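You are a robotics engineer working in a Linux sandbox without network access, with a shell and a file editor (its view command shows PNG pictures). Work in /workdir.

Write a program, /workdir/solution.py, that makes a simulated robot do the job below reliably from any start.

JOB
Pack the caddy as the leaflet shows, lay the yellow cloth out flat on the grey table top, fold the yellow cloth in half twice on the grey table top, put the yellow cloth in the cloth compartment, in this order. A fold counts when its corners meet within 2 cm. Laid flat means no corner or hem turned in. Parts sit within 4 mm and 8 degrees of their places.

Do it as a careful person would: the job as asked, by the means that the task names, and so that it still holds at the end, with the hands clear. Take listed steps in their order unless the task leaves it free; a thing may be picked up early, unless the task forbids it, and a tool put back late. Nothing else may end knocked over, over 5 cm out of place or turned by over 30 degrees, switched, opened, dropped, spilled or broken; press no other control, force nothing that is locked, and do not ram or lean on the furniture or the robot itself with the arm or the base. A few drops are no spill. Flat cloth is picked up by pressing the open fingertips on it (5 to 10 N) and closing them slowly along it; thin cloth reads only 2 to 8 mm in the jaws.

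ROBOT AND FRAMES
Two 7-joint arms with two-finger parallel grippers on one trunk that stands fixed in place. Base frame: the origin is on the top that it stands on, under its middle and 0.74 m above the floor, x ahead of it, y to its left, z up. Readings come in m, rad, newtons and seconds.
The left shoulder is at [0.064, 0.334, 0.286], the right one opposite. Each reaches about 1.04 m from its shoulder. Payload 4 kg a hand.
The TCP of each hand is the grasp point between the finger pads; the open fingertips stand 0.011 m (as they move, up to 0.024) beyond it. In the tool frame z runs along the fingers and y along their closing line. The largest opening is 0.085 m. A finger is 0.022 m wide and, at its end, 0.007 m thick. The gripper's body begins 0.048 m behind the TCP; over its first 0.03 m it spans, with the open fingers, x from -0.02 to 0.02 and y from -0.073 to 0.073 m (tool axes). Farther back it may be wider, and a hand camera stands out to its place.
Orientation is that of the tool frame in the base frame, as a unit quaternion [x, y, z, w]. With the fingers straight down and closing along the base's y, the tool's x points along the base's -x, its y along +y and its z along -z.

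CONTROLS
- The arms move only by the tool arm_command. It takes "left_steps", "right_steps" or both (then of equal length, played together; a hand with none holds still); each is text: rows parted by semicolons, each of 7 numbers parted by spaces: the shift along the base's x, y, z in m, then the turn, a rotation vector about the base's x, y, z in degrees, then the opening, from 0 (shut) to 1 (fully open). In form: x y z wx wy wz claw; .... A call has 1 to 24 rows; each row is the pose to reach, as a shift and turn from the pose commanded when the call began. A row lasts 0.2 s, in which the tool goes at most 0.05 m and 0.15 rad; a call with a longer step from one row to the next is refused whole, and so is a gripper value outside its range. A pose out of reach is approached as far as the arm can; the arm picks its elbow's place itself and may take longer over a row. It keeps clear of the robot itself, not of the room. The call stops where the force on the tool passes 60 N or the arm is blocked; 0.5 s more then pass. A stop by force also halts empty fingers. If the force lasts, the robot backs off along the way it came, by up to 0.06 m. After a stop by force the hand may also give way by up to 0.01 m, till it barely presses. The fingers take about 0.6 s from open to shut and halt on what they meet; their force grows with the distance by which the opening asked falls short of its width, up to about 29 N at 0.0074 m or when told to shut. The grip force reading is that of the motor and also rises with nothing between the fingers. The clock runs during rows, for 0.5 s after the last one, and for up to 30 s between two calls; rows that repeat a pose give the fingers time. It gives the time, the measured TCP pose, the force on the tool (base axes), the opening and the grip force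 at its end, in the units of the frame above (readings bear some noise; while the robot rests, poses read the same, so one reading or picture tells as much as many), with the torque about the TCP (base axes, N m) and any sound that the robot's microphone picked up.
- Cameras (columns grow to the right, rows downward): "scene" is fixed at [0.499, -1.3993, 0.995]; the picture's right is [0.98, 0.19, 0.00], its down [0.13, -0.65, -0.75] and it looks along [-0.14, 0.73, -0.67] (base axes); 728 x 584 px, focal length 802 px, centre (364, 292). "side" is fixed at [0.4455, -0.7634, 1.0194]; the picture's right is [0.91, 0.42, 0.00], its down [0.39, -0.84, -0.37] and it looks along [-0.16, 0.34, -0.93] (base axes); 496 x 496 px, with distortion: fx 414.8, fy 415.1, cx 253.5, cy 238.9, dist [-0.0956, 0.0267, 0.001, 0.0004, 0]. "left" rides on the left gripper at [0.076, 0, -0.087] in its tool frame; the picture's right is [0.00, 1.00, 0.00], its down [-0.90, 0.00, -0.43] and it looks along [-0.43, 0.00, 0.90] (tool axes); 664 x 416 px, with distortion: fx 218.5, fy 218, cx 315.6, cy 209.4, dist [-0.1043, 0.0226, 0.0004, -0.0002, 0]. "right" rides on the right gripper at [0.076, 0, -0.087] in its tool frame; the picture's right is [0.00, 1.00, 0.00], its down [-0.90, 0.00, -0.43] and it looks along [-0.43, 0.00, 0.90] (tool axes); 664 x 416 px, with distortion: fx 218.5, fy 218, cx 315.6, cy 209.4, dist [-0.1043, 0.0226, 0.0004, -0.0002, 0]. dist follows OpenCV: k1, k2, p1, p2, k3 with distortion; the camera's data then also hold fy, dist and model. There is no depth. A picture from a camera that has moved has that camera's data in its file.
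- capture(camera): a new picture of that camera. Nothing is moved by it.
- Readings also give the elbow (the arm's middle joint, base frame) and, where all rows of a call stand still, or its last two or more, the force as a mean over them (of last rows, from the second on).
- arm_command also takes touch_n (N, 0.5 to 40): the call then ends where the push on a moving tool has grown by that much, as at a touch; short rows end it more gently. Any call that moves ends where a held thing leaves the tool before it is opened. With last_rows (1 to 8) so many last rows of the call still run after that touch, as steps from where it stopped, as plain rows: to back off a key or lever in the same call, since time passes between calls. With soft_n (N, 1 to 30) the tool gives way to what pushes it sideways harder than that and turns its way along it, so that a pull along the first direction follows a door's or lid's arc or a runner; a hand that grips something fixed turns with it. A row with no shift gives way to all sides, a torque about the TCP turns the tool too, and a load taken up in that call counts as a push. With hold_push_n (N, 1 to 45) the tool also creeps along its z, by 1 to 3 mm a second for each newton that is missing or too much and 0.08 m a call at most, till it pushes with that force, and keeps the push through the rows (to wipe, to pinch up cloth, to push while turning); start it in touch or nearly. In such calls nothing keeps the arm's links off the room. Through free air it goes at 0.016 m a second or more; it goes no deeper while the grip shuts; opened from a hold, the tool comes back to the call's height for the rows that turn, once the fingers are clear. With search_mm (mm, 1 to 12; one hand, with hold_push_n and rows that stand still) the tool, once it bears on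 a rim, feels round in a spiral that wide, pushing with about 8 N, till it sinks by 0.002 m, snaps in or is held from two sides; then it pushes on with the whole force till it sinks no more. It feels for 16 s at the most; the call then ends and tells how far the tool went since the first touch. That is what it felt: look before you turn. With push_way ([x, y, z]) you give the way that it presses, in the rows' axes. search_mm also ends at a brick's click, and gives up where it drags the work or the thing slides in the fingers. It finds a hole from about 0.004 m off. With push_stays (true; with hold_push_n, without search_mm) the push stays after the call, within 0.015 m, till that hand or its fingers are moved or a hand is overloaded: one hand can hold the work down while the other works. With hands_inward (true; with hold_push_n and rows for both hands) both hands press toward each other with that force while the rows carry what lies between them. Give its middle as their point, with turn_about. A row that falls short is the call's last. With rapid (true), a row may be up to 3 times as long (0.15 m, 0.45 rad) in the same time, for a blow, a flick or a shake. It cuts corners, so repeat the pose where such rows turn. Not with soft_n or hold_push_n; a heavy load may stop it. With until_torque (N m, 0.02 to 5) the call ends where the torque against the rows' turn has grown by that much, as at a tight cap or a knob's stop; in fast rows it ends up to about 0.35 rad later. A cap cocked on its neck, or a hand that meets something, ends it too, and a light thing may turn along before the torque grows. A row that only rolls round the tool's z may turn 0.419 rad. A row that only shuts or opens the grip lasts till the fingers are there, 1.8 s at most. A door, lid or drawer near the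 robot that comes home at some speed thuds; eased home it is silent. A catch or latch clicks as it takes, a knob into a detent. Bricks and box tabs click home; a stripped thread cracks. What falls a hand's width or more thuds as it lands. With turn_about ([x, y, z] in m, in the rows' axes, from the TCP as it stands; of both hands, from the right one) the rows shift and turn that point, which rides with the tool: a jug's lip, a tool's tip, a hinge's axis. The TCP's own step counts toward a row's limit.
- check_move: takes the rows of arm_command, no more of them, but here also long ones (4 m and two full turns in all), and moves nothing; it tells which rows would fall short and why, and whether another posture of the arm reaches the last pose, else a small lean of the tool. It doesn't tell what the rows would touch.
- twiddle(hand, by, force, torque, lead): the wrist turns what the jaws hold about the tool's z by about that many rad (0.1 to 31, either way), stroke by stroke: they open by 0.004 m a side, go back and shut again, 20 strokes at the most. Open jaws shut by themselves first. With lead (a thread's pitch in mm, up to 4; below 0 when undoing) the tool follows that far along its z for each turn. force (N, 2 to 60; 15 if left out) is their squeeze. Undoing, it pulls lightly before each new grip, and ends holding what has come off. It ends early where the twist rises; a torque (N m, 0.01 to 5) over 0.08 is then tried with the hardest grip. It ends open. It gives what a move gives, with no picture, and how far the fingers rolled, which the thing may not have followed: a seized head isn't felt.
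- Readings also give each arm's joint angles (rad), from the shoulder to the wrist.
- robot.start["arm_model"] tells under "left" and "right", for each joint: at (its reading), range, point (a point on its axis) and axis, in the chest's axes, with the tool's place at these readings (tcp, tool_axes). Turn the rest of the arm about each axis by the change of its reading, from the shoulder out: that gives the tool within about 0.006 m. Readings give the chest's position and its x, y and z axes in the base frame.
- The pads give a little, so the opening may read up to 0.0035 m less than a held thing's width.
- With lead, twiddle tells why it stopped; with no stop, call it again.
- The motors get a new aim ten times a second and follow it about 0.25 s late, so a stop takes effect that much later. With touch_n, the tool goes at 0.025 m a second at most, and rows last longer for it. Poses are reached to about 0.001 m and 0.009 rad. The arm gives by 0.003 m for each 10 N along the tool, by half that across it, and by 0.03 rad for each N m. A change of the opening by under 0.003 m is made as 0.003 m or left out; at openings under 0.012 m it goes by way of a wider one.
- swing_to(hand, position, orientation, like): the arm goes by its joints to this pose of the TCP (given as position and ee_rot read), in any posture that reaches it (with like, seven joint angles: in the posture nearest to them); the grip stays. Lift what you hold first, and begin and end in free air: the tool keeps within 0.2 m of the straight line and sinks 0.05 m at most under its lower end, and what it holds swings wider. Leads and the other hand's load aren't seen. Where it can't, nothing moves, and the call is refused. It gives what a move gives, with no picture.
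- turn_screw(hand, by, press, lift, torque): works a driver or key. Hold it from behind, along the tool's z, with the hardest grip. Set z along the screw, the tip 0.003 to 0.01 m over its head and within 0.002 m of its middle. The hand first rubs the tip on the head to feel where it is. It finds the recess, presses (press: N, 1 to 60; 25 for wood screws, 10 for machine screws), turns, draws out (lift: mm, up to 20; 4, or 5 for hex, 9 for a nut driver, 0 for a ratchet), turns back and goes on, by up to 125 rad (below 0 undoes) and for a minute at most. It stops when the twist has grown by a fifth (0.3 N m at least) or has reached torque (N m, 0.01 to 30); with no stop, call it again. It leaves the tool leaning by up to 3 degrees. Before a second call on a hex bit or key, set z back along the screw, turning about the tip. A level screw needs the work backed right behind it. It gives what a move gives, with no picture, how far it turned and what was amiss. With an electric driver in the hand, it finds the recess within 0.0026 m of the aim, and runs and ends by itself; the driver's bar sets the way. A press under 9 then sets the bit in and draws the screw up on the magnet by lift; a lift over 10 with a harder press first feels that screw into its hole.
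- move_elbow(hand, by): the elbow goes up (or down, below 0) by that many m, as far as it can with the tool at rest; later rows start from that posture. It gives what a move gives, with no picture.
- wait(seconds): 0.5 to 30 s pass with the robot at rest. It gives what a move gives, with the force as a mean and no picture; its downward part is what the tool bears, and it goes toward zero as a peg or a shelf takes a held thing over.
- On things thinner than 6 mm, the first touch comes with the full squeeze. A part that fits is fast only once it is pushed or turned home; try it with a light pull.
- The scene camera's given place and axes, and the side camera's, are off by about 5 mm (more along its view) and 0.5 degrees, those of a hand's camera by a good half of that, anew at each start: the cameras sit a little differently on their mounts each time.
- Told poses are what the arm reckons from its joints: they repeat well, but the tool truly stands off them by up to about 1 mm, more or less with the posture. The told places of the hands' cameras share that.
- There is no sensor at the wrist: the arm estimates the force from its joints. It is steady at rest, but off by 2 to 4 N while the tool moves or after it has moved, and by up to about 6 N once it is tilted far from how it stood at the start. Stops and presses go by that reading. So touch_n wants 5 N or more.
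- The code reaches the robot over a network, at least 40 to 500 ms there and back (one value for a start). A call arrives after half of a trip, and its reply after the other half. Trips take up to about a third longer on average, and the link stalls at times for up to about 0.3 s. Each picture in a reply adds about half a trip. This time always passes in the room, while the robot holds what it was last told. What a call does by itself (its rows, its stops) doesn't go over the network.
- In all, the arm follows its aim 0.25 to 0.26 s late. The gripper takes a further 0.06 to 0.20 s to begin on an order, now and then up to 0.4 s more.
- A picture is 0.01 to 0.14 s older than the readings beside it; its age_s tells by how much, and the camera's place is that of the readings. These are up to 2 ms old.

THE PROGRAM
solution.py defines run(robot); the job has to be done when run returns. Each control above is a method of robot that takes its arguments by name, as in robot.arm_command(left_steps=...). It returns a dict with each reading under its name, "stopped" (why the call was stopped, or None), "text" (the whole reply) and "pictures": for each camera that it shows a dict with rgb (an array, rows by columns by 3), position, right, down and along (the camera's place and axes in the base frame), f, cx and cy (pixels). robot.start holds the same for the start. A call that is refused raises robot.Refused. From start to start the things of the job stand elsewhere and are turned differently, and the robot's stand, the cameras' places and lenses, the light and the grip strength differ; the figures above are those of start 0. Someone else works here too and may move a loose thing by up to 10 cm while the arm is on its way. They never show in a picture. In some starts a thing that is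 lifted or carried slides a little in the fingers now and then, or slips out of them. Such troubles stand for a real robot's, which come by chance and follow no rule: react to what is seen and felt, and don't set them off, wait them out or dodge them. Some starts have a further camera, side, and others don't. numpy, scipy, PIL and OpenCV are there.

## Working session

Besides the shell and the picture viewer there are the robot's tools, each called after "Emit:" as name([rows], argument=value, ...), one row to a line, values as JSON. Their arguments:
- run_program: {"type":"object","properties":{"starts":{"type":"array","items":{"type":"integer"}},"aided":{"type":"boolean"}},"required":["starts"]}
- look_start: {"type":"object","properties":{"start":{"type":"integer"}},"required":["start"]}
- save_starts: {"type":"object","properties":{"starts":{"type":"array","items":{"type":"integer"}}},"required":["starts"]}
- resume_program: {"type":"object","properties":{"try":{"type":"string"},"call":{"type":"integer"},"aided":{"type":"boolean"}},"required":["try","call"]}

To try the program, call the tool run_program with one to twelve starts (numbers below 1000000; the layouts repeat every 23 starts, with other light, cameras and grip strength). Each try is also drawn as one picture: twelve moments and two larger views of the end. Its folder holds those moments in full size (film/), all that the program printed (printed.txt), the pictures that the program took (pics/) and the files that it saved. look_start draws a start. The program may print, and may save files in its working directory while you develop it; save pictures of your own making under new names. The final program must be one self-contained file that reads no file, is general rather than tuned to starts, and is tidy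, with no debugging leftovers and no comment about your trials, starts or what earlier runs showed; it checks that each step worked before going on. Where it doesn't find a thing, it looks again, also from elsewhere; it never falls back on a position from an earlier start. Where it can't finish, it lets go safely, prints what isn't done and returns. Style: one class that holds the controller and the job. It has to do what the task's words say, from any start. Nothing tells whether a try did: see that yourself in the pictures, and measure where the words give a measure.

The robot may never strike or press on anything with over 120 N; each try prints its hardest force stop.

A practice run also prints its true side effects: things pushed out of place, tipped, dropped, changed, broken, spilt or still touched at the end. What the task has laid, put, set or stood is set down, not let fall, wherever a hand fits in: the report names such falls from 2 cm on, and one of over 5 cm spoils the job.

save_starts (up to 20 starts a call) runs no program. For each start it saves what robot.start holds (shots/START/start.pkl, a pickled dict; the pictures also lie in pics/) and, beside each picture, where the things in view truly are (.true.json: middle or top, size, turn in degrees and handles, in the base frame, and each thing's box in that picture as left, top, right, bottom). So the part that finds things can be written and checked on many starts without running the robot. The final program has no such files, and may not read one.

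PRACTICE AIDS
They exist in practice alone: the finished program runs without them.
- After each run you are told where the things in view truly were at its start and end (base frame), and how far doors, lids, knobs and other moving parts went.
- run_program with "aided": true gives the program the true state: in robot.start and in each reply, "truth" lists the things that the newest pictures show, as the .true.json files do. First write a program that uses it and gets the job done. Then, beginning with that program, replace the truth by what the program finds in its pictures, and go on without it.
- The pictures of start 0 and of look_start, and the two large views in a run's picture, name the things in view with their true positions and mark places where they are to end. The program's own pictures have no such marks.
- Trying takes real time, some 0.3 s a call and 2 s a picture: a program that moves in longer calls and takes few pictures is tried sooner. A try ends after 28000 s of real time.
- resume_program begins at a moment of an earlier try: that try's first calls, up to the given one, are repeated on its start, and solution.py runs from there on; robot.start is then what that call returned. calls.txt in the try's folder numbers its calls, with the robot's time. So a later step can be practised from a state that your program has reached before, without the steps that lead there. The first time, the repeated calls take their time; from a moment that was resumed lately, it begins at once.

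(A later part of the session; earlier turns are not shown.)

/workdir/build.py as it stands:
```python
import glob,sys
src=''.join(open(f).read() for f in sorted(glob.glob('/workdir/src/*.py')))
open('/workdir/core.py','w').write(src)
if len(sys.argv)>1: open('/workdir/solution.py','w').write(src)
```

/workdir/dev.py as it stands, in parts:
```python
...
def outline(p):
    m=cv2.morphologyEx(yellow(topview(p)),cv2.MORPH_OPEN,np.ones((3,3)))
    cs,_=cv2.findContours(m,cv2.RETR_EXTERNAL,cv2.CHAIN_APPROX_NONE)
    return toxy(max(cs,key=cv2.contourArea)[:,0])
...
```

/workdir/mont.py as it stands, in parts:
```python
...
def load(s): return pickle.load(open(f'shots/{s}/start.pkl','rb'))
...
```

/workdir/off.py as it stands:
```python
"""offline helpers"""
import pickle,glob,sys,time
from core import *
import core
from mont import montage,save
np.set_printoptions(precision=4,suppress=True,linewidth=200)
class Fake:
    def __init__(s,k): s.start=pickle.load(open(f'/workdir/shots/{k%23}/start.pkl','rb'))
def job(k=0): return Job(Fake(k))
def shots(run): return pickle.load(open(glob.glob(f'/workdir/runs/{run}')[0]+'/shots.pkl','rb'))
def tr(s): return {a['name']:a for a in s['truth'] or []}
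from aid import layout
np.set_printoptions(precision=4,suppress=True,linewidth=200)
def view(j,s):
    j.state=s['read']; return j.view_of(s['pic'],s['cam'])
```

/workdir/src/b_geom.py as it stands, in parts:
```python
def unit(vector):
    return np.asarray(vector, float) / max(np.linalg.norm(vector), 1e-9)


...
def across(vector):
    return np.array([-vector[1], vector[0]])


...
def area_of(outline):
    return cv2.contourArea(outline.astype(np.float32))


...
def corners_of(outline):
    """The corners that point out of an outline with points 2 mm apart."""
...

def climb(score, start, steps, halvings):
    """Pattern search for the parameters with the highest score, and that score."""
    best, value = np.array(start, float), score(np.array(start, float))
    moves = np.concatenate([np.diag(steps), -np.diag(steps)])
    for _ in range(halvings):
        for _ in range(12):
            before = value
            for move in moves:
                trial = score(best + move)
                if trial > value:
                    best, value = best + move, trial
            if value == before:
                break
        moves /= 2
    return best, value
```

View /workdir/v/a.png

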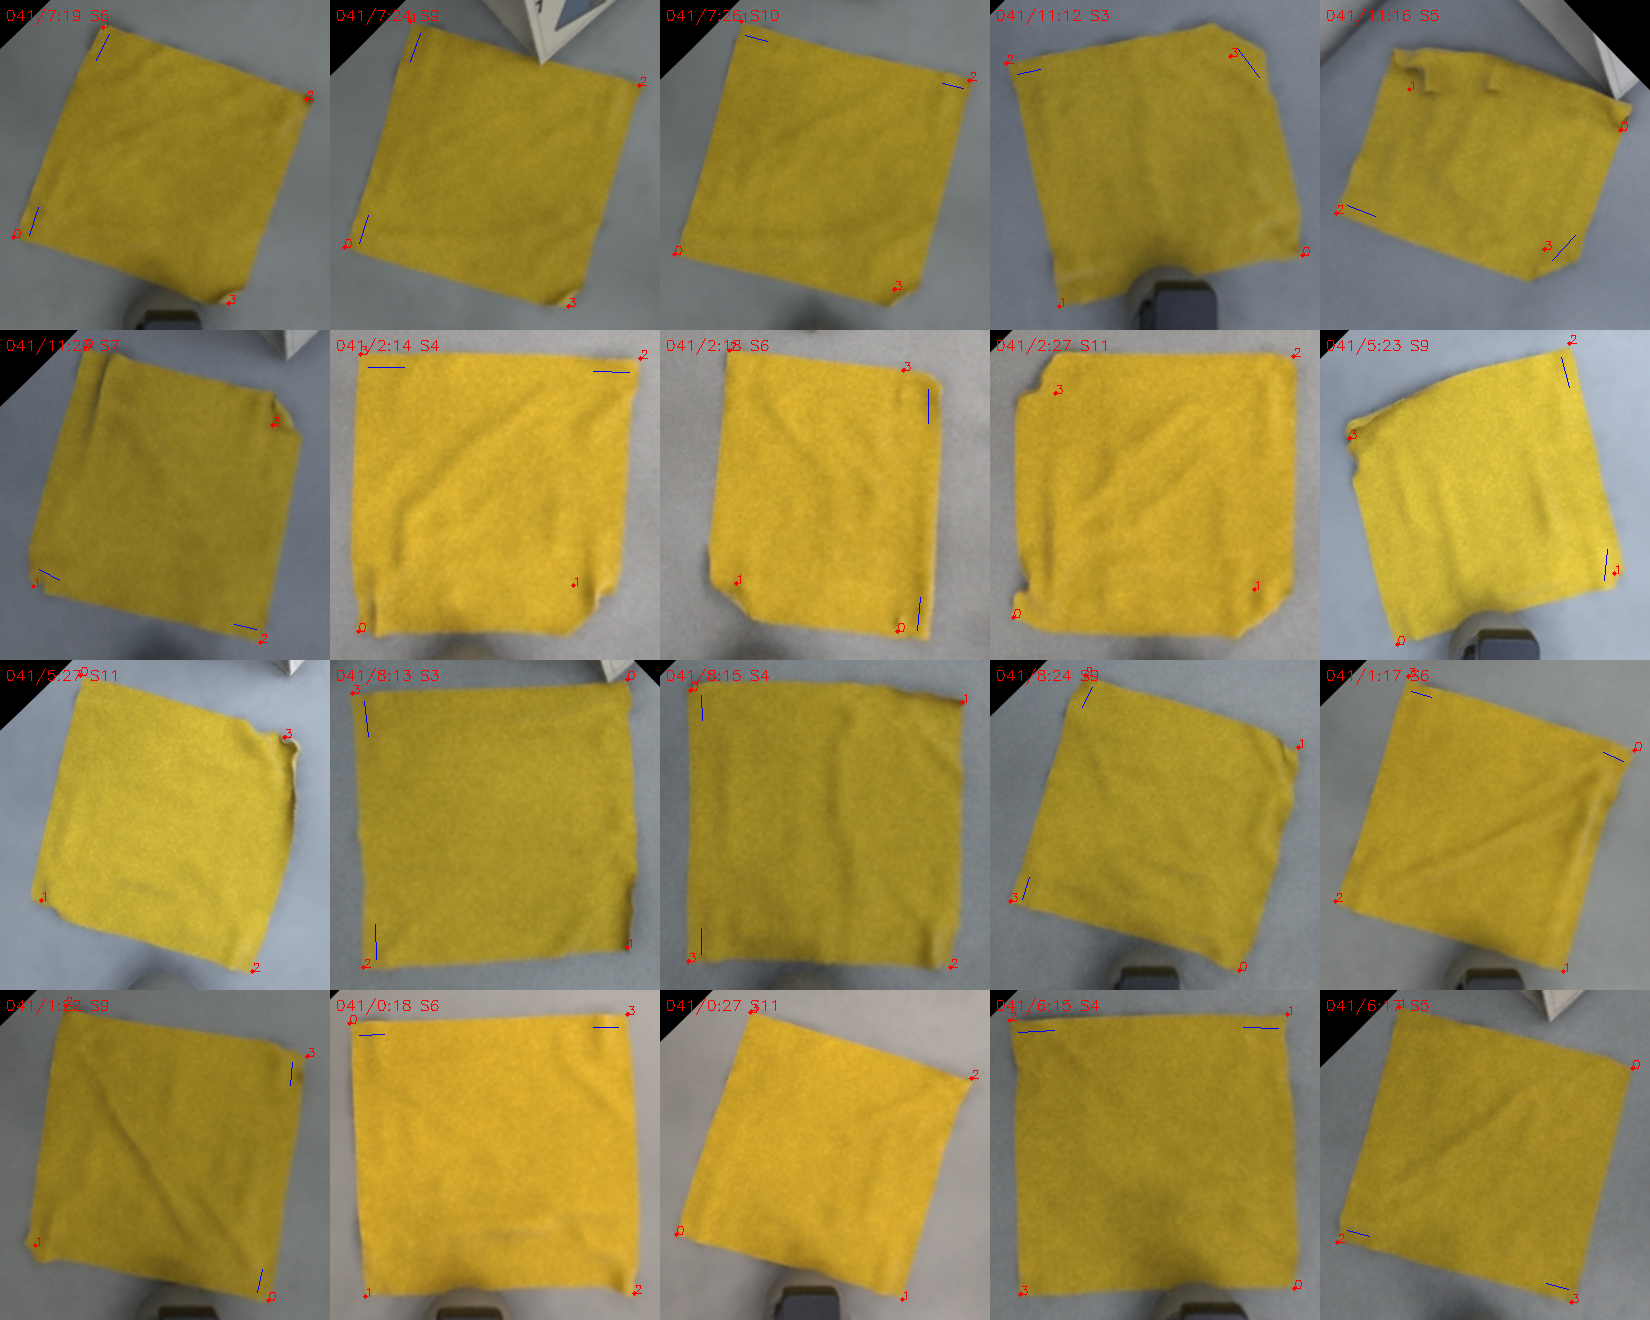

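```bash
cd /workdir && python3 - <<'E'
p='src/b_geom.py'; s=open(p).read()
s=s.replace('''def climb(score''','''def frame_of(outline):
    """The four points, anticlockwise, in which the straight parts of a nearly rectangular outline's sides meet."""
    frame = cv2.boxPoints(cv2.minAreaRect(1000 * outline.astype(np.float32))) / 1000.0
    frame = frame[::1 if cv2.contourArea(frame, True) > 0 else -1].astype(float)
    for band in (0.02, 0.008, 0.005):
        normals, offsets = [], []
        for start, end in zip(frame, np.roll(frame, -1, 0)):
            way = unit(end - start)
            along, aside = (outline - start) @ way, (outline - start) @ across(way)
            near = (np.abs(aside) < band) & (along > 0.015) & ((end - outline) @ way > 0.015)
            slope, shift = np.polyfit(along[near], aside[near], 1) if near.sum() > 20 else (0, 0)
            normals.append(across(way) - slope * way)
            offsets.append(shift + start @ normals[-1])
        frame = np.array([np.linalg.solve([normals[k - 1], normals[k]], [offsets[k - 1], offsets[k]]) for k in range(4)])
    return frame


def sides_of(frame):
    return np.linalg.norm(np.roll(frame, -1, 0) - frame, axis=1)


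def nearest(outline, point):
    return outline[np.linalg.norm(outline - point, axis=1).argmin()]


def climb(score''')
open(p,'w').write(s)
E
python3 build.py; cat > t17.py <<'E'
from off import *
import glob
rows=[]
for r in sorted(glob.glob('runs/037_*')+glob.glob('runs/041_*')):
    for i,s in enumerate(pickle.load(open(r+'/shots.pkl','rb'))):
        if 'outline' not in s: continue
        o=s['outline']; a=area_of(o)/.285**2
        if a<.935: continue
        F=frame_of(o); c=tr(s)['yellow cloth']; C=np.array(c['own_corners']); k=[np.linalg.norm(C[:,:2]-f,axis=1).argmin() for f in F]
        K=corners_of(o)
        gap=[np.linalg.norm(nearest(o,f)-f)*(1 if cv2.pointPolygonTest(o.astype(np.float32),tuple(f),False)<0 else -1) for f in F]
        m=F.mean(0); tin=[(f-C[j,:2])@unit(f-m) for f,j in zip(F,k)]
        dev=max(abs(cv2.pointPolygonTest(F.astype(np.float32),tuple(p),True)) for p in o)
        rows.append((max(gap),f"{r[5:8]}/{r[14:]:2}:{s['tag']:3} a{a:.3f} t{c['lies_open']:.2f} top{c['top_z']*1000:2.0f} dev{dev*1000:2.0f} sides{np.round(sides_of(F)*1000).astype(int)} gap{np.round(np.array(gap)*1000).astype(int)} true_in{np.round(np.array(tin)*1000).astype(int)} z{np.round(C[k,2]*1000).astype(int)}"))
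for _,l in sorted(rows): print(l)
E
python3 t17.py
```

```text
041/1 :S6  a0.972 t0.97 top11 dev 7 sides[282 278 284 280] gap[3 4 2 4] true_in[ 1 -2 -1  1] z[1 1 1 1]
041/0 :S5  a0.987 t0.99 top10 dev 3 sides[286 281 284 282] gap[4 5 2 4] true_in[3 3 0 2] z[6 1 2 5]
041/0 :S11 a0.969 t0.97 top11 dev 6 sides[278 274 286 285] gap[3 1 3 5] true_in[-1 -3  1  4] z[ 1 11  2  4]
037/19:S4  a0.975 t0.98 top13 dev 9 sides[282 284 278 284] gap[3 5 3 5] true_in[ 1  1 -1  2] z[2 1 1 1]
037/21:S8  a0.963 t0.96 top15 dev 4 sides[286 282 267 285] gap[6 6 1 5] true_in[ 2  2 -1  3] z[1 1 1 1]
041/3 :S3  a0.978 t0.98 top 9 dev 4 sides[280 281 285 283] gap[4 6 2 3] true_in[3 4 0 0] z[5 1 1 1]
041/6 :S11 a0.964 t0.96 top10 dev 6 sides[279 281 279 282] gap[6 6 3 4] true_in[3 1 0 0] z[2 1 1 1]
041/0 :S7  a0.948 t0.95 top 9 dev 7 sides[287 277 270 278] gap[7 5 5 4] true_in[3 0 3 3] z[1 7 1 5]
037/22:S3  a0.942 t0.94 top12 dev 7 sides[272 286 277 273] gap[6 6 7 7] true_in[6 7 6 0] z[ 1  4  8 10]
041/6 :S5  a0.968 t0.97 top 9 dev 5 sides[284 276 278 285] gap[4 7 1 5] true_in[ 3  4 -1  1] z[6 1 2 1]
037/18:S5  a0.952 t0.94 top19 dev 5 sides[274 284 278 279] gap[6 7 7 3] true_in[4 2 3 3] z[1 1 3 8]
041/1 :S7  a0.953 t0.95 top 9 dev 6 sides[283 267 281 284] gap[5 6 7 5] true_in[2 1 4 3] z[1 1 1 1]
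041/4 :S6  a0.944 t0.95 top17 dev 5 sides[270 270 283 287] gap[7 4 3 1] true_in[ 6 -1 -1 -1] z[1 1 1 6]
041/0 :S6  a0.962 t0.96 top12 dev11 sides[281 275 285 278] gap[6 8 6 3] true_in[2 0 3 1] z[1 9 1 2]
041/8 :S3  a0.955 t0.96 top16 dev 6 sides[276 273 283 284] gap[4 8 4 2] true_in[2 9 1 0] z[ 1 16  6  1]
041/4 :S8  a0.977 t0.98 top10 dev 6 sides[278 280 286 284] gap[8 4 4 2] true_in[ 7  1 -1  0] z[1 2 1 1]
041/6 :S4  a0.970 t0.97 top 9 dev 6 sides[288 277 277 282] gap[3 8 3 3] true_in[ 3  4  1 -1] z[6 2 2 1]
037/18:S6  a0.961 t0.95 top11 dev 8 sides[275 287 282 276] gap[8 7 6 5] true_in[3 3 2 4] z[9 1 1 2]
041/3 :S4  a0.953 t0.95 top16 dev 8 sides[277 267 283 288] gap[5 8 2 5] true_in[4 4 0 1] z[5 3 1 1]
041/6 :S6  a0.945 t0.95 top14 dev10 sides[282 279 275 271] gap[ 5  9  2 -2] true_in[ 4  6  0 -4] z[5 2 2 9]
037/18:S4  a0.950 t0.95 top15 dev11 sides[284 279 270 281] gap[8 7 9 3] true_in[6 2 6 7] z[ 1  1  1 11]
041/1 :S9  a0.960 t0.96 top11 dev 7 sides[286 280 274 279] gap[ 6 10  6  6] true_in[ 5  6  1 15] z[1 1 1 1]
041/8 :S4  a0.961 t0.96 top15 dev 8 sides[281 279 286 275] gap[10 10 10  1] true_in[ 7  9 11 -1] z[ 1 15 13  1]
041/5 :S9  a0.944 t0.95 top17 dev 8 sides[282 288 279 266] gap[ 7 11 10  9] true_in[ 5 19  5 18] z[ 1  8  1 14]
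041/4 :S7  a0.938 t0.94 top15 dev 8 sides[272 277 284 274] gap[11  5  4  3] true_in[9 1 1 1] z[1 1 1 2]
041/8 :S5  a0.937 t0.94 top15 dev 9 sides[283 271 274 282] gap[12  9  9  5] true_in[9 9 5 3] z[ 1 15  4  1]
041/7 :S9  a0.979 t0.98 top15 dev 9 sides[284 283 283 281] gap[13  1  2  5] true_in[11  3 -2  0] z[1 8 1 1]
041/1 :S8  a0.937 t0.93 top13 dev15 sides[273 282 276 278] gap[ 5 13  5 14] true_in[ 3 11  0 23] z[1 1 1 1]
041/8 :S9  a0.965 t0.96 top 9 dev13 sides[276 278 280 289] gap[ 8 15  9  2] true_in[ 6 12  6  1] z[9 6 2 4]
037/16:S8  a0.951 t0.96 top12 dev11 sides[277 280 279 277] gap[ 5  3 15  6] true_in[ 1 -1 24  2] z[1 1 1 3]
037/14:S6  a0.972 t0.97 top13 dev12 sides[281 283 277 285] gap[16  6 -1  5] true_in[23  2 -2  2] z[1 1 1 1]
041/7 :S6  a0.955 t0.95 top21 dev12 sides[280 276 278 284] gap[17  3  6  4] true_in[15  9  9 -1] z[ 1 17 21  1]
041/5 :S10 a0.944 t0.94 top18 dev18 sides[283 277 280 277] gap[ 7  8 20  9] true_in[13  5 29  4] z[ 9  1 15  1]
041/5 :S11 a0.955 t0.96 top18 dev18 sides[277 285 284 280] gap[ 8 20  7 13] true_in[ 6 27  2 20] z[ 1 17  1  8]
041/7 :S10 a0.973 t0.98 top13 dev14 sides[282 280 281 284] gap[21  2  1  2] true_in[34  4 -3 -2] z[1 9 1 1]
041/7 :S8  a0.949 t0.94 top14 dev15 sides[284 269 277 284] gap[21  3  3  5] true_in[34  5 -1  1] z[1 8 2 1]
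041/7 :S7  a0.961 t0.96 top15 dev14 sides[279 279 281 282] gap[21  4  3  4] true_in[34  8 -2 -1] z[ 1 15  1  1]
037/14:S5  a0.957 t0.96 top16 dev15 sides[278 285 277 281] gap[ 9  6 21  8] true_in[ 7  1 38  7] z[3 1 1 1]
041/7 :S11 a0.938 t0.94 top16 dev16 sides[274 264 282 289] gap[22  9  3  4] true_in[34  4 -1  0] z[1 4 1 1]
037/20:S7  a0.946 t0.94 top18 dev16 sides[283 284 280 270] gap[ 4  5 22  9] true_in[-1  2 30 12] z[1 1 1 1]
037/20:S8  a0.985 t0.98 top17 dev16 sides[284 285 283 284] gap[ 2  4 23  3] true_in[-1  2 33 -1] z[5 1 1 1]
037/20:S6  a0.946 t0.94 top19 dev16 sides[280 287 281 268] gap[ 7  8 23  1] true_in[ 5  7 28 -2] z[1 1 1 2]
041/11:S7  a0.945 t0.94 top14 dev19 sides[279 266 285 288] gap[ 5 26  3 17] true_in[ 3 49  1 16] z[3 3 6 1]
037/14:S8  a0.964 t0.96 top11 dev21 sides[278 286 282 280] gap[ 3  4 29  5] true_in[-3  2 49  1] z[1 5 1 1]
041/11:S8  a0.941 t0.94 top21 dev21 sides[287 283 266 282] gap[ 6 29  4 14] true_in[ 5 52  4 14] z[2 3 9 6]
041/11:S10 a0.944 t0.94 top13 dev21 sides[287 287 268 278] gap[ 6 30  3 18] true_in[ 7 52  1 21] z[ 2  3  4 13]
041/6 :S8  a0.964 t0.97 top10 dev27 sides[280 286 286 279] gap[ 1  3 38  4] true_in[-2 -1 69  2] z[3 4 1 1]
041/6 :S9  a0.938 t0.94 top12 dev28 sides[276 290 287 265] gap[ 3  5 40  4] true_in[ 2  2 71  0] z[5 2 1 1]
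041/6 :S7  a0.948 t0.95 top15 dev30 sides[282 281 279 282] gap[ 2 41  2  3] true_in[ 2 72 -1  1] z[7 1 1 2]
```

```bash
cd /workdir && wc -l src/*.py && cat src/a_head.py src/b_geom.py
```

```text
   94 src/a_head.py
  151 src/b_geom.py
  294 src/c_control.py
  106 src/d_sight.py
  154 src/e_room.py
  319 src/f_pack.py
  188 src/f_parts.py
  229 src/g_cloth.py
  118 src/h_flat.py
    4 src/z_tail.py
 1657 total
"""Pack the optics caddy, lay the cloth out flat, fold it twice and stow it.

A pose is the array [x, y, z, yaw, lean_x, lean_y, opening] of a hand's TCP. At yaw 0 the fingers
point down and close along y, and the hand's camera looks ahead along x. The lean is the angle by
which the wrist is tipped away from the vertical, as a vector on the table.
"""
import collections
import itertools

import cv2
import numpy as np
from scipy import ndimage, optimize
from scipy.spatial.transform import Rotation

HANDS = ("left", "right")
OPEN = 0.085
UPPER_ARM, FOREARM, HAND_LENGTH = 0.42, 0.314, 0.31
TIP = 0.024                     # shut fingertips stand this far beyond the TCP
FINGER_WIDTH = 0.022
ROW_SHIFT, ROW_TURN, ROWS_A_CALL = 0.047, 0.14, 24

# The hand as balls in the tool frame: x, y, z, radius, growth of y with the opening.
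HAND_BALLS = np.array(
    [(0, s * y, z, r, s * k) for s in (1, -1) for y, z, r, k in (
        (0.003, 0.008, 0.011, 0.5), (0.008, -0.015, 0.014, 0.5),
        (0.022, -0.04, 0.019, 0.33), (0.043, -0.068, 0.021, 0.1))]
    + [(0, 0, -0.09, 0.04, 0), (0, 0, -0.135, 0.046, 0), (0, 0, -0.19, 0.046, 0),
       (0, 0, -0.25, 0.048, 0), (0, 0, -0.31, 0.062, 0), (-0.035, 0, -0.1, 0.028, 0),
       (0.075, 0, -0.1, 0.028, 0), (0.055, 0.02, -0.16, 0.032, 0),
       (0.055, -0.02, -0.16, 0.032, 0)])

# Colours, once the table is made neutral: hue and its tolerance in degrees, usual saturation.
COLOURS = {"red": (6, 10, 0.7), "orange": (23, 7, 0.66), "tan": (31, 7, 0.48),
           "yellow": (46, 10, 0.66), "green": (124, 25, 0.42), "teal": (177, 20, 0.36),
           "glass": (211, 10, 0.4), "blue": (223, 14, 0.52), "paper": (35, 25, 0.1)}

# A part has a hole in the caddy (x, y, radius), is held with the fingertips at a height where it
# has a width, and is made of turned pieces (from height, to height, their radii, colour).
Part = collections.namedtuple("Part", "hole tips width pieces radius height")
# A corner of the cloth's outline: its two edges' directions and straight lengths, and the angle between.
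Corner = collections.namedtuple("Corner", "point edges lengths angle")
# A grip on cloth: the fingers' middle, their closing direction, their opening, the hand's slide as they shut.
Grip = collections.namedtuple("Grip", "point closing opening slide")
Sighting = collections.namedtuple("Sighting", "foot axis total share")


def turned(hole, tips, width, *pieces):
    return Part(np.array(hole), tips, width, pieces,
                max(piece[3] for piece in pieces), pieces[-1][1])


# The leaflet's steps in their order.
PARTS = {
    "orange cover glass pot": turned(
        (0.1197, -0.0634, 0.0205), 0.0235, 0.041,
        (0, 0.0245, 0.02, 0.02, "white"), (0.0245, 0.036, 0.0205, 0.0205, "orange")),
    "blue cover glass pot": turned(
        (0.1197, -0.002, 0.0205), 0.0235, 0.041,
        (0, 0.025, 0.02, 0.02, "white"), (0.025, 0.036, 0.0205, 0.0205, "blue")),
    "magnifying loupe": turned(
        (0.0622, -0.0714, 0.019), 0.0305, 0.028,
        (0, 0.022, 0.0185, 0.0185, None), (0.022, 0.0285, 0.0185, 0.0185, "dark"),
        (0.0285, 0.044, 0.0132, 0.0132, "dark"), (0.044, 0.044, 0.011, 0.011, "glass")),
    "lens brush": turned(
        (0.0602, -0.0298, 0.0115), 0.025, 0.022,
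        (0, 0.0405, 0.0104, 0.0104, "tan"), (0.0405, 0.048, 0.0065, 0.0065, "white"),
        (0.048, 0.0685, 0.0065, 0.0085, "dark"), (0.0685, 0.074, 0.0085, 0.0075, "dark")),
    "swab tube": turned(
        (0.0602, 0.0168, 0.0145), 0.048, 0.0285,
        (0, 0.028, 0.014, 0.014, "white"), (0.028, 0.066, 0.013, 0.013, "green"),
        (0.066, 0.08, 0.014, 0.014, "green")),
    "lens cleaner bottle": turned(
        (0.0602, 0.0673, 0.0175), 0.036, 0.034,
        (0, 0.0223, 0.017, 0.017, "white"), (0.0223, 0.0528, 0.016, 0.016, "teal"),
        (0.0528, 0.062, 0.016, 0.016, "white"), (0.062, 0.088, 0.0095, 0.0095, "white")),
    "air blower": turned(
        (0.1177, 0.0614, 0.0225), 0.024, 0.048,
        (0, 0.015, 0.0208, 0.0228, "red"), (0.015, 0.033, 0.0228, 0.024, "red"),
        (0.033, 0.05, 0.024, 0.0215, "red"), (0.05, 0.0705, 0.0215, 0.008, "red"),
        (0.0705, 0.098, 0.0045, 0.0018, "dark")),
}
CLOTH_SIDE = 0.285
CADDY_SIZE = np.array([0.316, 0.204, 0.028])
CADDY_FLOOR, FOAM_TOP, FOAM_FROM = 0.006, 0.0255, 0.034
BAY_MIDDLE, BAY_SIZE = np.array([-0.0615, 0]), np.array([0.184, 0.196])     # the cloth compartment
LEAFLET_SIZE, LEAFLET_LEAN = np.array([0.42, 0.193, 0.265]), np.radians(26)
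WALL = (np.pi / 4, 0.44)         # the direction of the wall behind the table, and its distance
TABLE_FRONT = -0.24             # where the table's front edge is, in that direction
BENCH = np.array([0.22, 0.0])   # where both hands reach best
UP, LEVEL_WAYS = np.eye(3)[2], np.eye(3)[:2]
HOVER = 0.11                    # the hands' height over cloth before they come down and after they let go
LOOK_HEIGHT = 0.36              # clear of everything on the table
# Spots to look at, along the wall and toward it, and the way to face, which together cover the table.
LOOKOUTS = ((0.62, -0.03, 90), (0.3, 0.12, 180), (0.8, -0.08, 120), (0.45, -0.12, 40), (0.7, 0.1, 330))


def unit(vector):
    return np.asarray(vector, float) / max(np.linalg.norm(vector), 1e-9)


def heading(angle):
    return np.array([np.cos(angle), np.sin(angle)])


def angle_of(vector):
    return np.arctan2(vector[1], vector[0])


def across(vector):
    return np.array([-vector[1], vector[0]])


def raised(pose, height):
    return pose + np.array([0, 0, height, 0, 0, 0, 0])


def attitude(poses):
    """The tool's rotation at one pose or many."""
    yaw, lean_x, lean_y = np.moveaxis(np.asarray(poses)[..., 3:6], -1, 0)
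    zero = np.zeros_like(yaw)
    lean = Rotation.from_rotvec(np.stack([-lean_y, lean_x, zero], -1))
    return lean * Rotation.from_quat(np.stack([-np.sin(yaw / 2), np.cos(yaw / 2), zero, zero], -1))


def tip_reach(opening):
    """How far the fingertips stand beyond the TCP; they swing on links as they open."""
    link = 0.0571
    return TIP - link * (1 - np.sqrt(1 - (opening / 2 / link - 0.094) ** 2))


def tip_pose(point, yaw, lean=(0, 0), opening=0.0):
    """The pose that puts the lowest edge of the fingertips at a point's height, over it."""
    pose = np.array([*point, yaw, *lean, opening], float)
    turn = attitude(pose).as_matrix()
    pose[:3] -= turn[:, 2] * tip_reach(opening)
    pose[2] += abs(turn[2, 0]) * FINGER_WIDTH / 2 + abs(turn[2, 1]) * opening / 2
    return pose


def tip_of(pose):
    return pose[:3] + attitude(pose).apply([0, 0, tip_reach(pose[6])])


def wrist_of(poses):
    return poses[..., :3] - attitude(poses).apply([0, 0, HAND_LENGTH])


def level(points, height):
    """Points on the table, set at a height."""
    points = np.asarray(points, float)
    return np.concatenate([points, np.full((*points.shape[:-1], 1), height)], -1)


def circle(count):
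    return heading(np.linspace(0, 2 * np.pi, count, endpoint=False)).T


def placed(frame, points):
    """Points given in a frame (x, y, yaw), on the table."""
    axis = heading(frame[2])
    return frame[:2] + np.asarray(points) @ np.array([axis, across(axis)])


def from_box(beyond):
    """The signed distance from a box, given how far a point is beyond each pair of its sides."""
    return np.linalg.norm(np.maximum(beyond, 0), axis=-1) + np.minimum(beyond.max(-1), 0)


def evenly(loop, spacing):
    """Evenly spaced points round a closed line, anticlockwise."""
    loop = np.r_[loop, loop[:1]][::1 if cv2.contourArea(loop.astype(np.float32), True) > 0 else -1]
    way = np.r_[0, np.cumsum(np.linalg.norm(np.diff(loop, axis=0), axis=1))]
    return np.stack([np.interp(np.arange(0, way[-1], spacing), way, values) for values in loop.T], 1)


def area_of(outline):
    return cv2.contourArea(outline.astype(np.float32))


def middle_of(outline):
    moments = cv2.moments(1000 * outline.astype(np.float32))
    return np.array([moments["m10"], moments["m01"]]) / moments["m00"] / 1000


def corners_of(outline):
    """The corners that point out of an outline with points 2 mm apart."""
    def angle(ahead, behind):
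        return (angle_of(behind) - angle_of(ahead)) % (2 * np.pi)

    angles = angle((np.roll(outline, -12, 0) - outline).T, (np.roll(outline, 12, 0) - outline).T)
    corners = []
    for index in np.flatnonzero((angles == ndimage.minimum_filter1d(angles, 21, mode="wrap")) & (angles < 2.4)):
        edges, lengths = [], []
        for way in (1, -1):
            leg = outline[(index + way * np.arange(3, 220)) % len(outline)]
            edges.append(unit(leg[22] - leg[0]))
            count = 5
            while count < len(leg) and np.abs(
                    (leg[:count] - leg[0]) @ across(unit(leg[count] - leg[0]))).max() < 0.008:
                count += 2
            lengths.append(np.linalg.norm(leg[count - 2] - outline[index]))
        corners.append(Corner(outline[index], np.array(edges), np.array(lengths), angle(*edges)))
    return corners


def frame_of(outline):
    """The four points, anticlockwise, in which the straight parts of a nearly rectangular outline's sides meet."""
    frame = cv2.boxPoints(cv2.minAreaRect(1000 * outline.astype(np.float32))) / 1000.0
    frame = frame[::1 if cv2.contourArea(frame, True) > 0 else -1].astype(float)
    for band in (0.02, 0.008, 0.005):
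        normals, offsets = [], []
        for start, end in zip(frame, np.roll(frame, -1, 0)):
            way = unit(end - start)
            along, aside = (outline - start) @ way, (outline - start) @ across(way)
            near = (np.abs(aside) < band) & (along > 0.015) & ((end - outline) @ way > 0.015)
            slope, shift = np.polyfit(along[near], aside[near], 1) if near.sum() > 20 else (0, 0)
            normals.append(across(way) - slope * way)
            offsets.append(shift + start @ normals[-1])
        frame = np.array([np.linalg.solve([normals[k - 1], normals[k]], [offsets[k - 1], offsets[k]]) for k in range(4)])
    return frame


def sides_of(frame):
    return np.linalg.norm(np.roll(frame, -1, 0) - frame, axis=1)


def nearest(outline, point):
    return outline[np.linalg.norm(outline - point, axis=1).argmin()]


def climb(score, start, steps, halvings):
    """Pattern search for the parameters with the highest score, and that score."""
    best, value = np.array(start, float), score(np.array(start, float))
    moves = np.concatenate([np.diag(steps), -np.diag(steps)])
    for _ in range(halvings):
        for _ in range(12):
            before = value
            for move in moves:
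                trial = score(best + move)
                if trial > value:
                    best, value = best + move, trial
            if value == before:
                break
        moves /= 2
    return best, value
```

```bash
cd /workdir && cat src/c_control.py
```

```text
class Unfinished(Exception):
    """A step of the job could not be done."""


class Job:
    """The robot's controller, its sight, and the steps of the job."""

    def __init__(self, robot):
        self.robot = robot
        self.state = robot.start
        chest = np.array(robot.start["chest position"])
        self.shoulder = {}
        for hand in HANDS:
            points = robot.start["arm_model"][hand]["point"]
            self.shoulder[hand] = chest + [points[0][0], points[0][1], points[1][2]]
        self.opening = {hand: min(robot.start[hand + "_width"], OPEN) for hand in HANDS}
        self.mount = {hand: np.zeros(6) for hand in HANDS}
        self.leaflet = None
        self.caddy = None
        self.parts = {}
        self.packed = []
        self.fallen = {}
        self.held = None
        self.cloth = None
        self.released = np.zeros((0, 2))
        self.dice = np.random.default_rng(0)
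        self.grey = {}

    # ---- Poses and clearance ----

    def bearing(self, hand, poses):
        """The direction from the shoulder to the wrist."""
        poses = np.asarray(poses)
        wrist = poses[..., :2] + HAND_LENGTH * poses[..., 4:6] - self.shoulder[hand][:2]
        return np.arctan2(wrist[..., 1], wrist[..., 0])

    def unwound(self, hand, poses):
        """The same poses with whole turns added, so that the first lies in the wrist's range."""
        poses = np.array(poses, float)
        first = poses.reshape(-1, 7)[0]
        poses[..., 3] -= 2 * np.pi * np.floor((first[3] - self.bearing(hand, first)) / (2 * np.pi))
        return poses

    def pose(self, hand):
        turn = Rotation.from_quat(self.state[hand + "_ee_rot"])
        back = -turn.apply([0, 0, 1])
        lean = unit(back[:2]) * np.arctan2(np.hypot(back[0], back[1]), back[2])
        ahead = (Rotation.from_rotvec([lean[1], -lean[0], 0]) * turn).apply([-1, 0, 0])
        return self.unwound(
            hand, [*self.state[hand + "_position"], angle_of(ahead), *lean, self.opening[hand]])

    def elbows(self, hand, wrists):
        """Where the elbow is at its highest for each place of the wrist."""
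        shoulder = self.shoulder[hand]
        span = np.linalg.norm(wrists - shoulder, axis=-1, keepdims=True)
        along = (wrists - shoulder) / span
        outward = UP - along * along[..., 2:]
        outward /= np.linalg.norm(outward, axis=-1, keepdims=True)
        foot = np.minimum((span ** 2 + UPPER_ARM ** 2 - FOREARM ** 2) / (2 * span), UPPER_ARM)
        return shoulder + along * foot + outward * np.sqrt(UPPER_ARM ** 2 - foot ** 2)

    def links(self, hand, angles):
        """Points on the joints' axes and the TCP, and the axes, at joint angles."""
        model = self.robot.start["arm_model"][hand]
        points, axes = np.array([*model["point"], model["tcp"]]), np.array(model["axis"])
        for joint, angle in enumerate(angles - model["at"]):
            turn = Rotation.from_rotvec(axes[joint] * angle).as_matrix().T
            points[joint:] = points[joint] + (points[joint:] - points[joint]) @ turn
            axes[joint:] = axes[joint:] @ turn
        return points, axes

    def elbow_track(self, hand, poses):
        """Where the elbow will be along poses, as the arm follows them with the least motion of its joints."""
        angles, poses = np.array(self.state[hand + "_joint angles"]), np.r_[[self.pose(hand)], poses]
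        turns = attitude(poses[1:]) * attitude(poses[:-1]).inv()
        track = []
        for step in np.c_[np.diff(poses[:, :3], axis=0), turns.as_rotvec()].tolist() + [np.zeros(6)]:
            points, axes = self.links(hand, angles)
            track.append(points[3])
            angles += np.linalg.pinv(np.c_[np.cross(axes, points[7] - points[:7]), axes].T, 0.01) @ step
        return self.state[hand + "_elbow"] + np.array(track[1:]) - track[0]

    def body(self, hand, poses):
        """Balls that cover the hand and the arm, elbow up: centres for each pose, radii, and the arm's span."""
        local = np.repeat(HAND_BALLS[None, :, :3], len(poses), 0)
        local[..., 1] += poses[:, 6:7] * HAND_BALLS[:, 4]
        centres = poses[:, None, :3] + local @ attitude(poses).as_matrix().transpose(0, 2, 1)
        wrist = wrist_of(poses)
        elbow = self.elbows(hand, wrist)
        forearm = [wrist + (elbow - wrist) * share for share in (0.25, 0.5, 0.75, 1)]
        return (np.concatenate([centres, np.stack(forearm, 1)], 1), np.r_[HAND_BALLS[:, 3], 0.05, 0.05, 0.055, 0.065],
                np.linalg.norm(wrist - self.shoulder[hand], axis=1))

    def distance(self, points, skip=()):
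        """How far points are from the robot's columns and from what stands on the table."""
        flat, height = points[..., :2], points[..., 2]

        def upright(gap, top):
            return np.where((gap > 0) & (height > top), np.hypot(gap, height - top),
                            np.maximum(gap, height - top))

        columns = [((0, 0), 0.052, 0.11), ((-0.03, 0), 0.04, 0.6)]
        columns += [(shoulder[:2], 0.05, 0.34) for shoulder in self.shoulder.values()]
        for name, foot, axis in self.parts_over_caddy((name, *stance) for name, stance in self.parts.items()):
            if name not in skip:
                part = PARTS[name]
                ends = foot + np.outer((0, 0.5, 1), axis) * part.height
                top = ends[:, 2].max() + part.radius * np.hypot(*axis[:2])
                columns += [(end[:2], part.radius, top) for end in ends[:1 if abs(axis[2]) > 0.99 else 3]]
        gaps = [upright(np.linalg.norm(flat - middle, axis=-1) - radius, top)
                for middle, radius, top in columns]
        if self.caddy is not None and "caddy" not in skip:
            local = self.in_caddy(flat)
            gap = np.maximum(from_box(np.abs(local) - CADDY_SIZE[:2] / 2),
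                             -from_box(np.abs(local - BAY_MIDDLE) - BAY_SIZE / 2))
            gaps.append(upright(gap, CADDY_SIZE[2]))
        if self.leaflet is not None:
            gaps.append(self.room_distance(points))
        return np.min(gaps, 0)

    def slack(self, hand, poses, skip=()):
        """For each pose the least margin, in m, to obstacles, to the reach and to the wrist's stop."""
        poses = np.atleast_2d(poses)
        centres, radii, span = self.body(hand, poses)
        clear = (self.distance(centres, skip) - radii).min(1)
        floor = (centres[:, 8:, 2] - radii[8:]).min(1)
        twist = np.pi - np.abs(poses[:, 3] - self.bearing(hand, poses) - np.pi)
        return np.min([clear, floor, span - 0.25, 0.73 - span, (twist - 0.3) * 0.15], 0)

    def apart(self, left, right):
        """The gap between the two arms, pose by pose."""
        a, a_radii, _ = self.body("left", np.atleast_2d(left))
        b, b_radii, _ = self.body("right", np.atleast_2d(right))
        gaps = np.linalg.norm(a[:, :, None] - b[:, None], axis=-1) - a_radii[:, None] - b_radii
        return gaps.min((1, 2))

    def margin(self, paths, skip=(), standing=None):
        """The least margin along the paths of one hand or both; a hand with none stands still."""
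        both = {**(standing or {hand: self.pose(hand) for hand in HANDS}), **paths}
        return min(self.apart(both["left"], both["right"]).min(),
                   *(self.slack(hand, path, skip).min() for hand, path in paths.items()))

    # ---- Motion ----

    def between(self, hand, start, goal, shares, swing):
        """Poses on the way to a goal: straight, or swinging round the shoulder."""
        poses = start + np.outer(shares, goal - start)
        if swing:
            a, b = start[:2] - self.shoulder[hand][:2], goal[:2] - self.shoulder[hand][:2]
            radius = np.interp(shares, (0, 1), (np.linalg.norm(a), np.linalg.norm(b)))
            angle = np.interp(shares, (0, 1), (angle_of(a), angle_of(b)))
            poses[:, :2] = self.shoulder[hand][:2] + (radius * heading(angle)).T
        return poses

    def rows(self, waypoints, step=ROW_SHIFT, swing=False, starts=None):
        """Cut the waypoints of one hand or both into rows that begin at the starts, or at the present poses."""
        at = starts or {hand: self.pose(hand) for hand in waypoints}
        paths = {hand: [] for hand in waypoints}
        for goals in zip(*(np.atleast_2d(points) for points in waypoints.values())):
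            goals = dict(zip(waypoints, goals))
            count = 1
            for hand, goal in goals.items():
                poses = self.between(hand, at[hand], goal, np.linspace(0, 1, 9), swing)
                turns = attitude(poses[1:]) * attitude(poses[:-1]).inv()
                count = max(count, 8 * np.linalg.norm(np.diff(poses[:, :3], axis=0), axis=1).max() / step,
                            8 * turns.magnitude().max() / ROW_TURN)
            shares = np.linspace(0, 1, int(np.ceil(count)) + 1)[1:]
            for hand, goal in goals.items():
                paths[hand].append(self.between(hand, at[hand], goal, shares, swing))
            at = goals
        return {hand: np.concatenate(legs) for hand, legs in paths.items()}

    def play(self, paths, **options):
        """Send rows to the arms. Tells whether they ran to their end."""
        done, count = 0, max(len(path) for path in paths.values())
        while done < count:
            chunk = np.array_split(np.arange(done, count), -((done - count) // ROWS_A_CALL))[0]
            if "left" in paths and not options:
                chunk = chunk[:self.keep_elbow_off_wall(np.asarray(paths["left"])[chunk])]
            done += len(chunk)
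            steps = {}
            for hand, path in paths.items():
                poses = np.asarray(path)[chunk]
                turns = attitude(poses) * Rotation.from_quat(self.state[hand + "_ee_rot"]).inv()
                table = np.c_[poses[:, :3] - self.state[hand + "_position"],
                              turns.as_rotvec(degrees=True), np.clip(poses[:, 6] / OPEN, 0, 1)]
                steps[hand + "_steps"] = "; ".join(
                    " ".join(f"{value:.5f}" for value in row) for row in table)
            try:
                self.state = self.robot.arm_command(**steps, **options)
            except self.robot.Refused:
                return False
            self.opening.update({hand: path[chunk[-1]][6] for hand, path in paths.items()})
            if self.state["stopped"]:
                return False
        return True

    def keep_elbow_off_wall(self, poses):
        """Raise the left elbow if it is about to swing near the wall. Tells how many poses it may follow."""
        def clear():
            nearness = np.r_[[self.state["left_elbow"]], self.elbow_track("left", poses)][:, :2] @ heading(WALL[0])
            return np.r_[nearness[1:] < max(WALL[1] - 0.09, nearness[0] + 0.002), False].argmin()

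        if clear() < min(len(poses), 4):
            self.raise_elbow("left")
        return max(clear(), 2)

    def raise_elbow(self, hand):
        try:
            self.state = self.robot.move_elbow(hand=hand, by=0.2)
        except self.robot.Refused:
            pass

    def untwist(self, hand):
        """Bring an arm that has wound itself up back to its plain posture. The hand must be high and empty."""
        angles, pose = self.state[hand + "_joint angles"], self.pose(hand)
        if abs(angles[2]) < 0.5 or pose[2] < 0.33:
            return
        sense, bearing = (-1 if hand == "left" else 1), self.bearing(hand, pose)
        like = [sense * bearing, 0.1, 0, angles[3], 0, np.pi - 0.1 - angles[3], sense * (pose[3] - bearing - np.pi)]
        try:
            self.state = self.robot.swing_to(hand=hand, position=list(self.state[hand + "_position"]),
                                             orientation=list(self.state[hand + "_ee_rot"]),
                                             like=[float(angle) for angle in like])
        except self.robot.Refused:
            self.raise_elbow(hand)

    def move(self, waypoints, step=ROW_SHIFT, **options):
        return self.play(self.rows(waypoints, step), **options)

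    def rise(self, hands, height):
        """Go straight up till the TCP is at least this high."""
        poses = {hand: self.pose(hand) for hand in hands}
        low = {hand: raised(pose, height - pose[2]) for hand, pose in poses.items()
               if pose[2] < height - 0.003}
        return not low or self.move(low)

    def home(self, hand):
        """A pose beside the robot that leaves the cloth and the other arm free."""
        away = -0.6 if hand == "left" else -0.15
        place = self.shoulder[hand][:2] + 0.29 * heading(away)
        return self.unwound(hand, [*place, 0.36, away + 2.3, 0, 0, self.opening[hand]])

    def ways(self, starts, goals):
        """Waypoints that may take hands from their starts to their goals: plain ones, then ones drawn by lot."""
        def over(height, middle):
            ends = {hand: [raised(pose, max(height - pose[2], 0)) for pose in (starts[hand], goal)]
                    for hand, goal in goals.items()}
            return {hand: [start, *middle(hand, start, end), end, goals[hand]] for hand, (start, end) in ends.items()}

        def by_lot(hand, start, end):
            shares = np.sort(np.clip(self.dice.uniform(-0.5, 1.5, 2), 0, 1))
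            spread = self.dice.random() * np.array([0.15, 0.15, 0, 0, 0.15, 0.15, 0])
            return start + np.outer(shares, end - start) + self.dice.normal(0, spread, (2, 7))

        for height, first in itertools.product((0, 0.2, 0.28, 0.36), (None, *goals) if len(goals) == 2 else [None]):
            yield over(height, lambda hand, start, end: [end if hand == first else start] if first else []), True
        for count in range(300):
            yield over(self.dice.uniform(0.1, 0.4), by_lot), count % 3 == 0

    def route(self, starts, goals):
        """Rows through free air that take hands from their starts to their goals; None if no way is clear."""
        def margin(poses):
            return self.margin({hand: poses[hand] for hand in goals}, standing=starts)

        needed = min(0.02, margin(starts), margin(goals)) - 0.003
        best = -np.inf, None
        for count, (waypoints, swing) in enumerate(self.ways(starts, goals)):
            paths = self.rows(waypoints, swing=swing, starts=starts)
            best = max(best, (margin(paths), paths), key=lambda way: way[0])
            if best[0] >= (needed if count < 60 else min(needed, 0.003)):
                break
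        return best[1] if best[0] >= min(needed, 0) - 0.003 else None

    def travel(self, goals, detour=True):
        """Take hands through free air to their goals, by way of their homes if need be."""
        goals = {hand: self.unwound(hand, goal) for hand, goal in goals.items()}
        paths = self.route({hand: self.pose(hand) for hand in HANDS}, goals)
        if paths is None:
            return detour and self.go_home() and self.travel(goals, False)
        played = self.play(paths)
        for hand in goals:
            if hand == "left" or self.held is None:
                self.untwist(hand)
        return played and all(np.linalg.norm(self.pose(hand)[:3] - goal[:3]) < 0.01 for hand, goal in goals.items())

    def go_home(self):
        return any(all(self.travel({hand: self.home(hand) for hand in hands}, False) for hands in order)
                   for order in ([HANDS], [["right"], ["left"]], [["left"], ["right"]]))

    def width(self, hand):
        return self.state[hand + "_width"]
```

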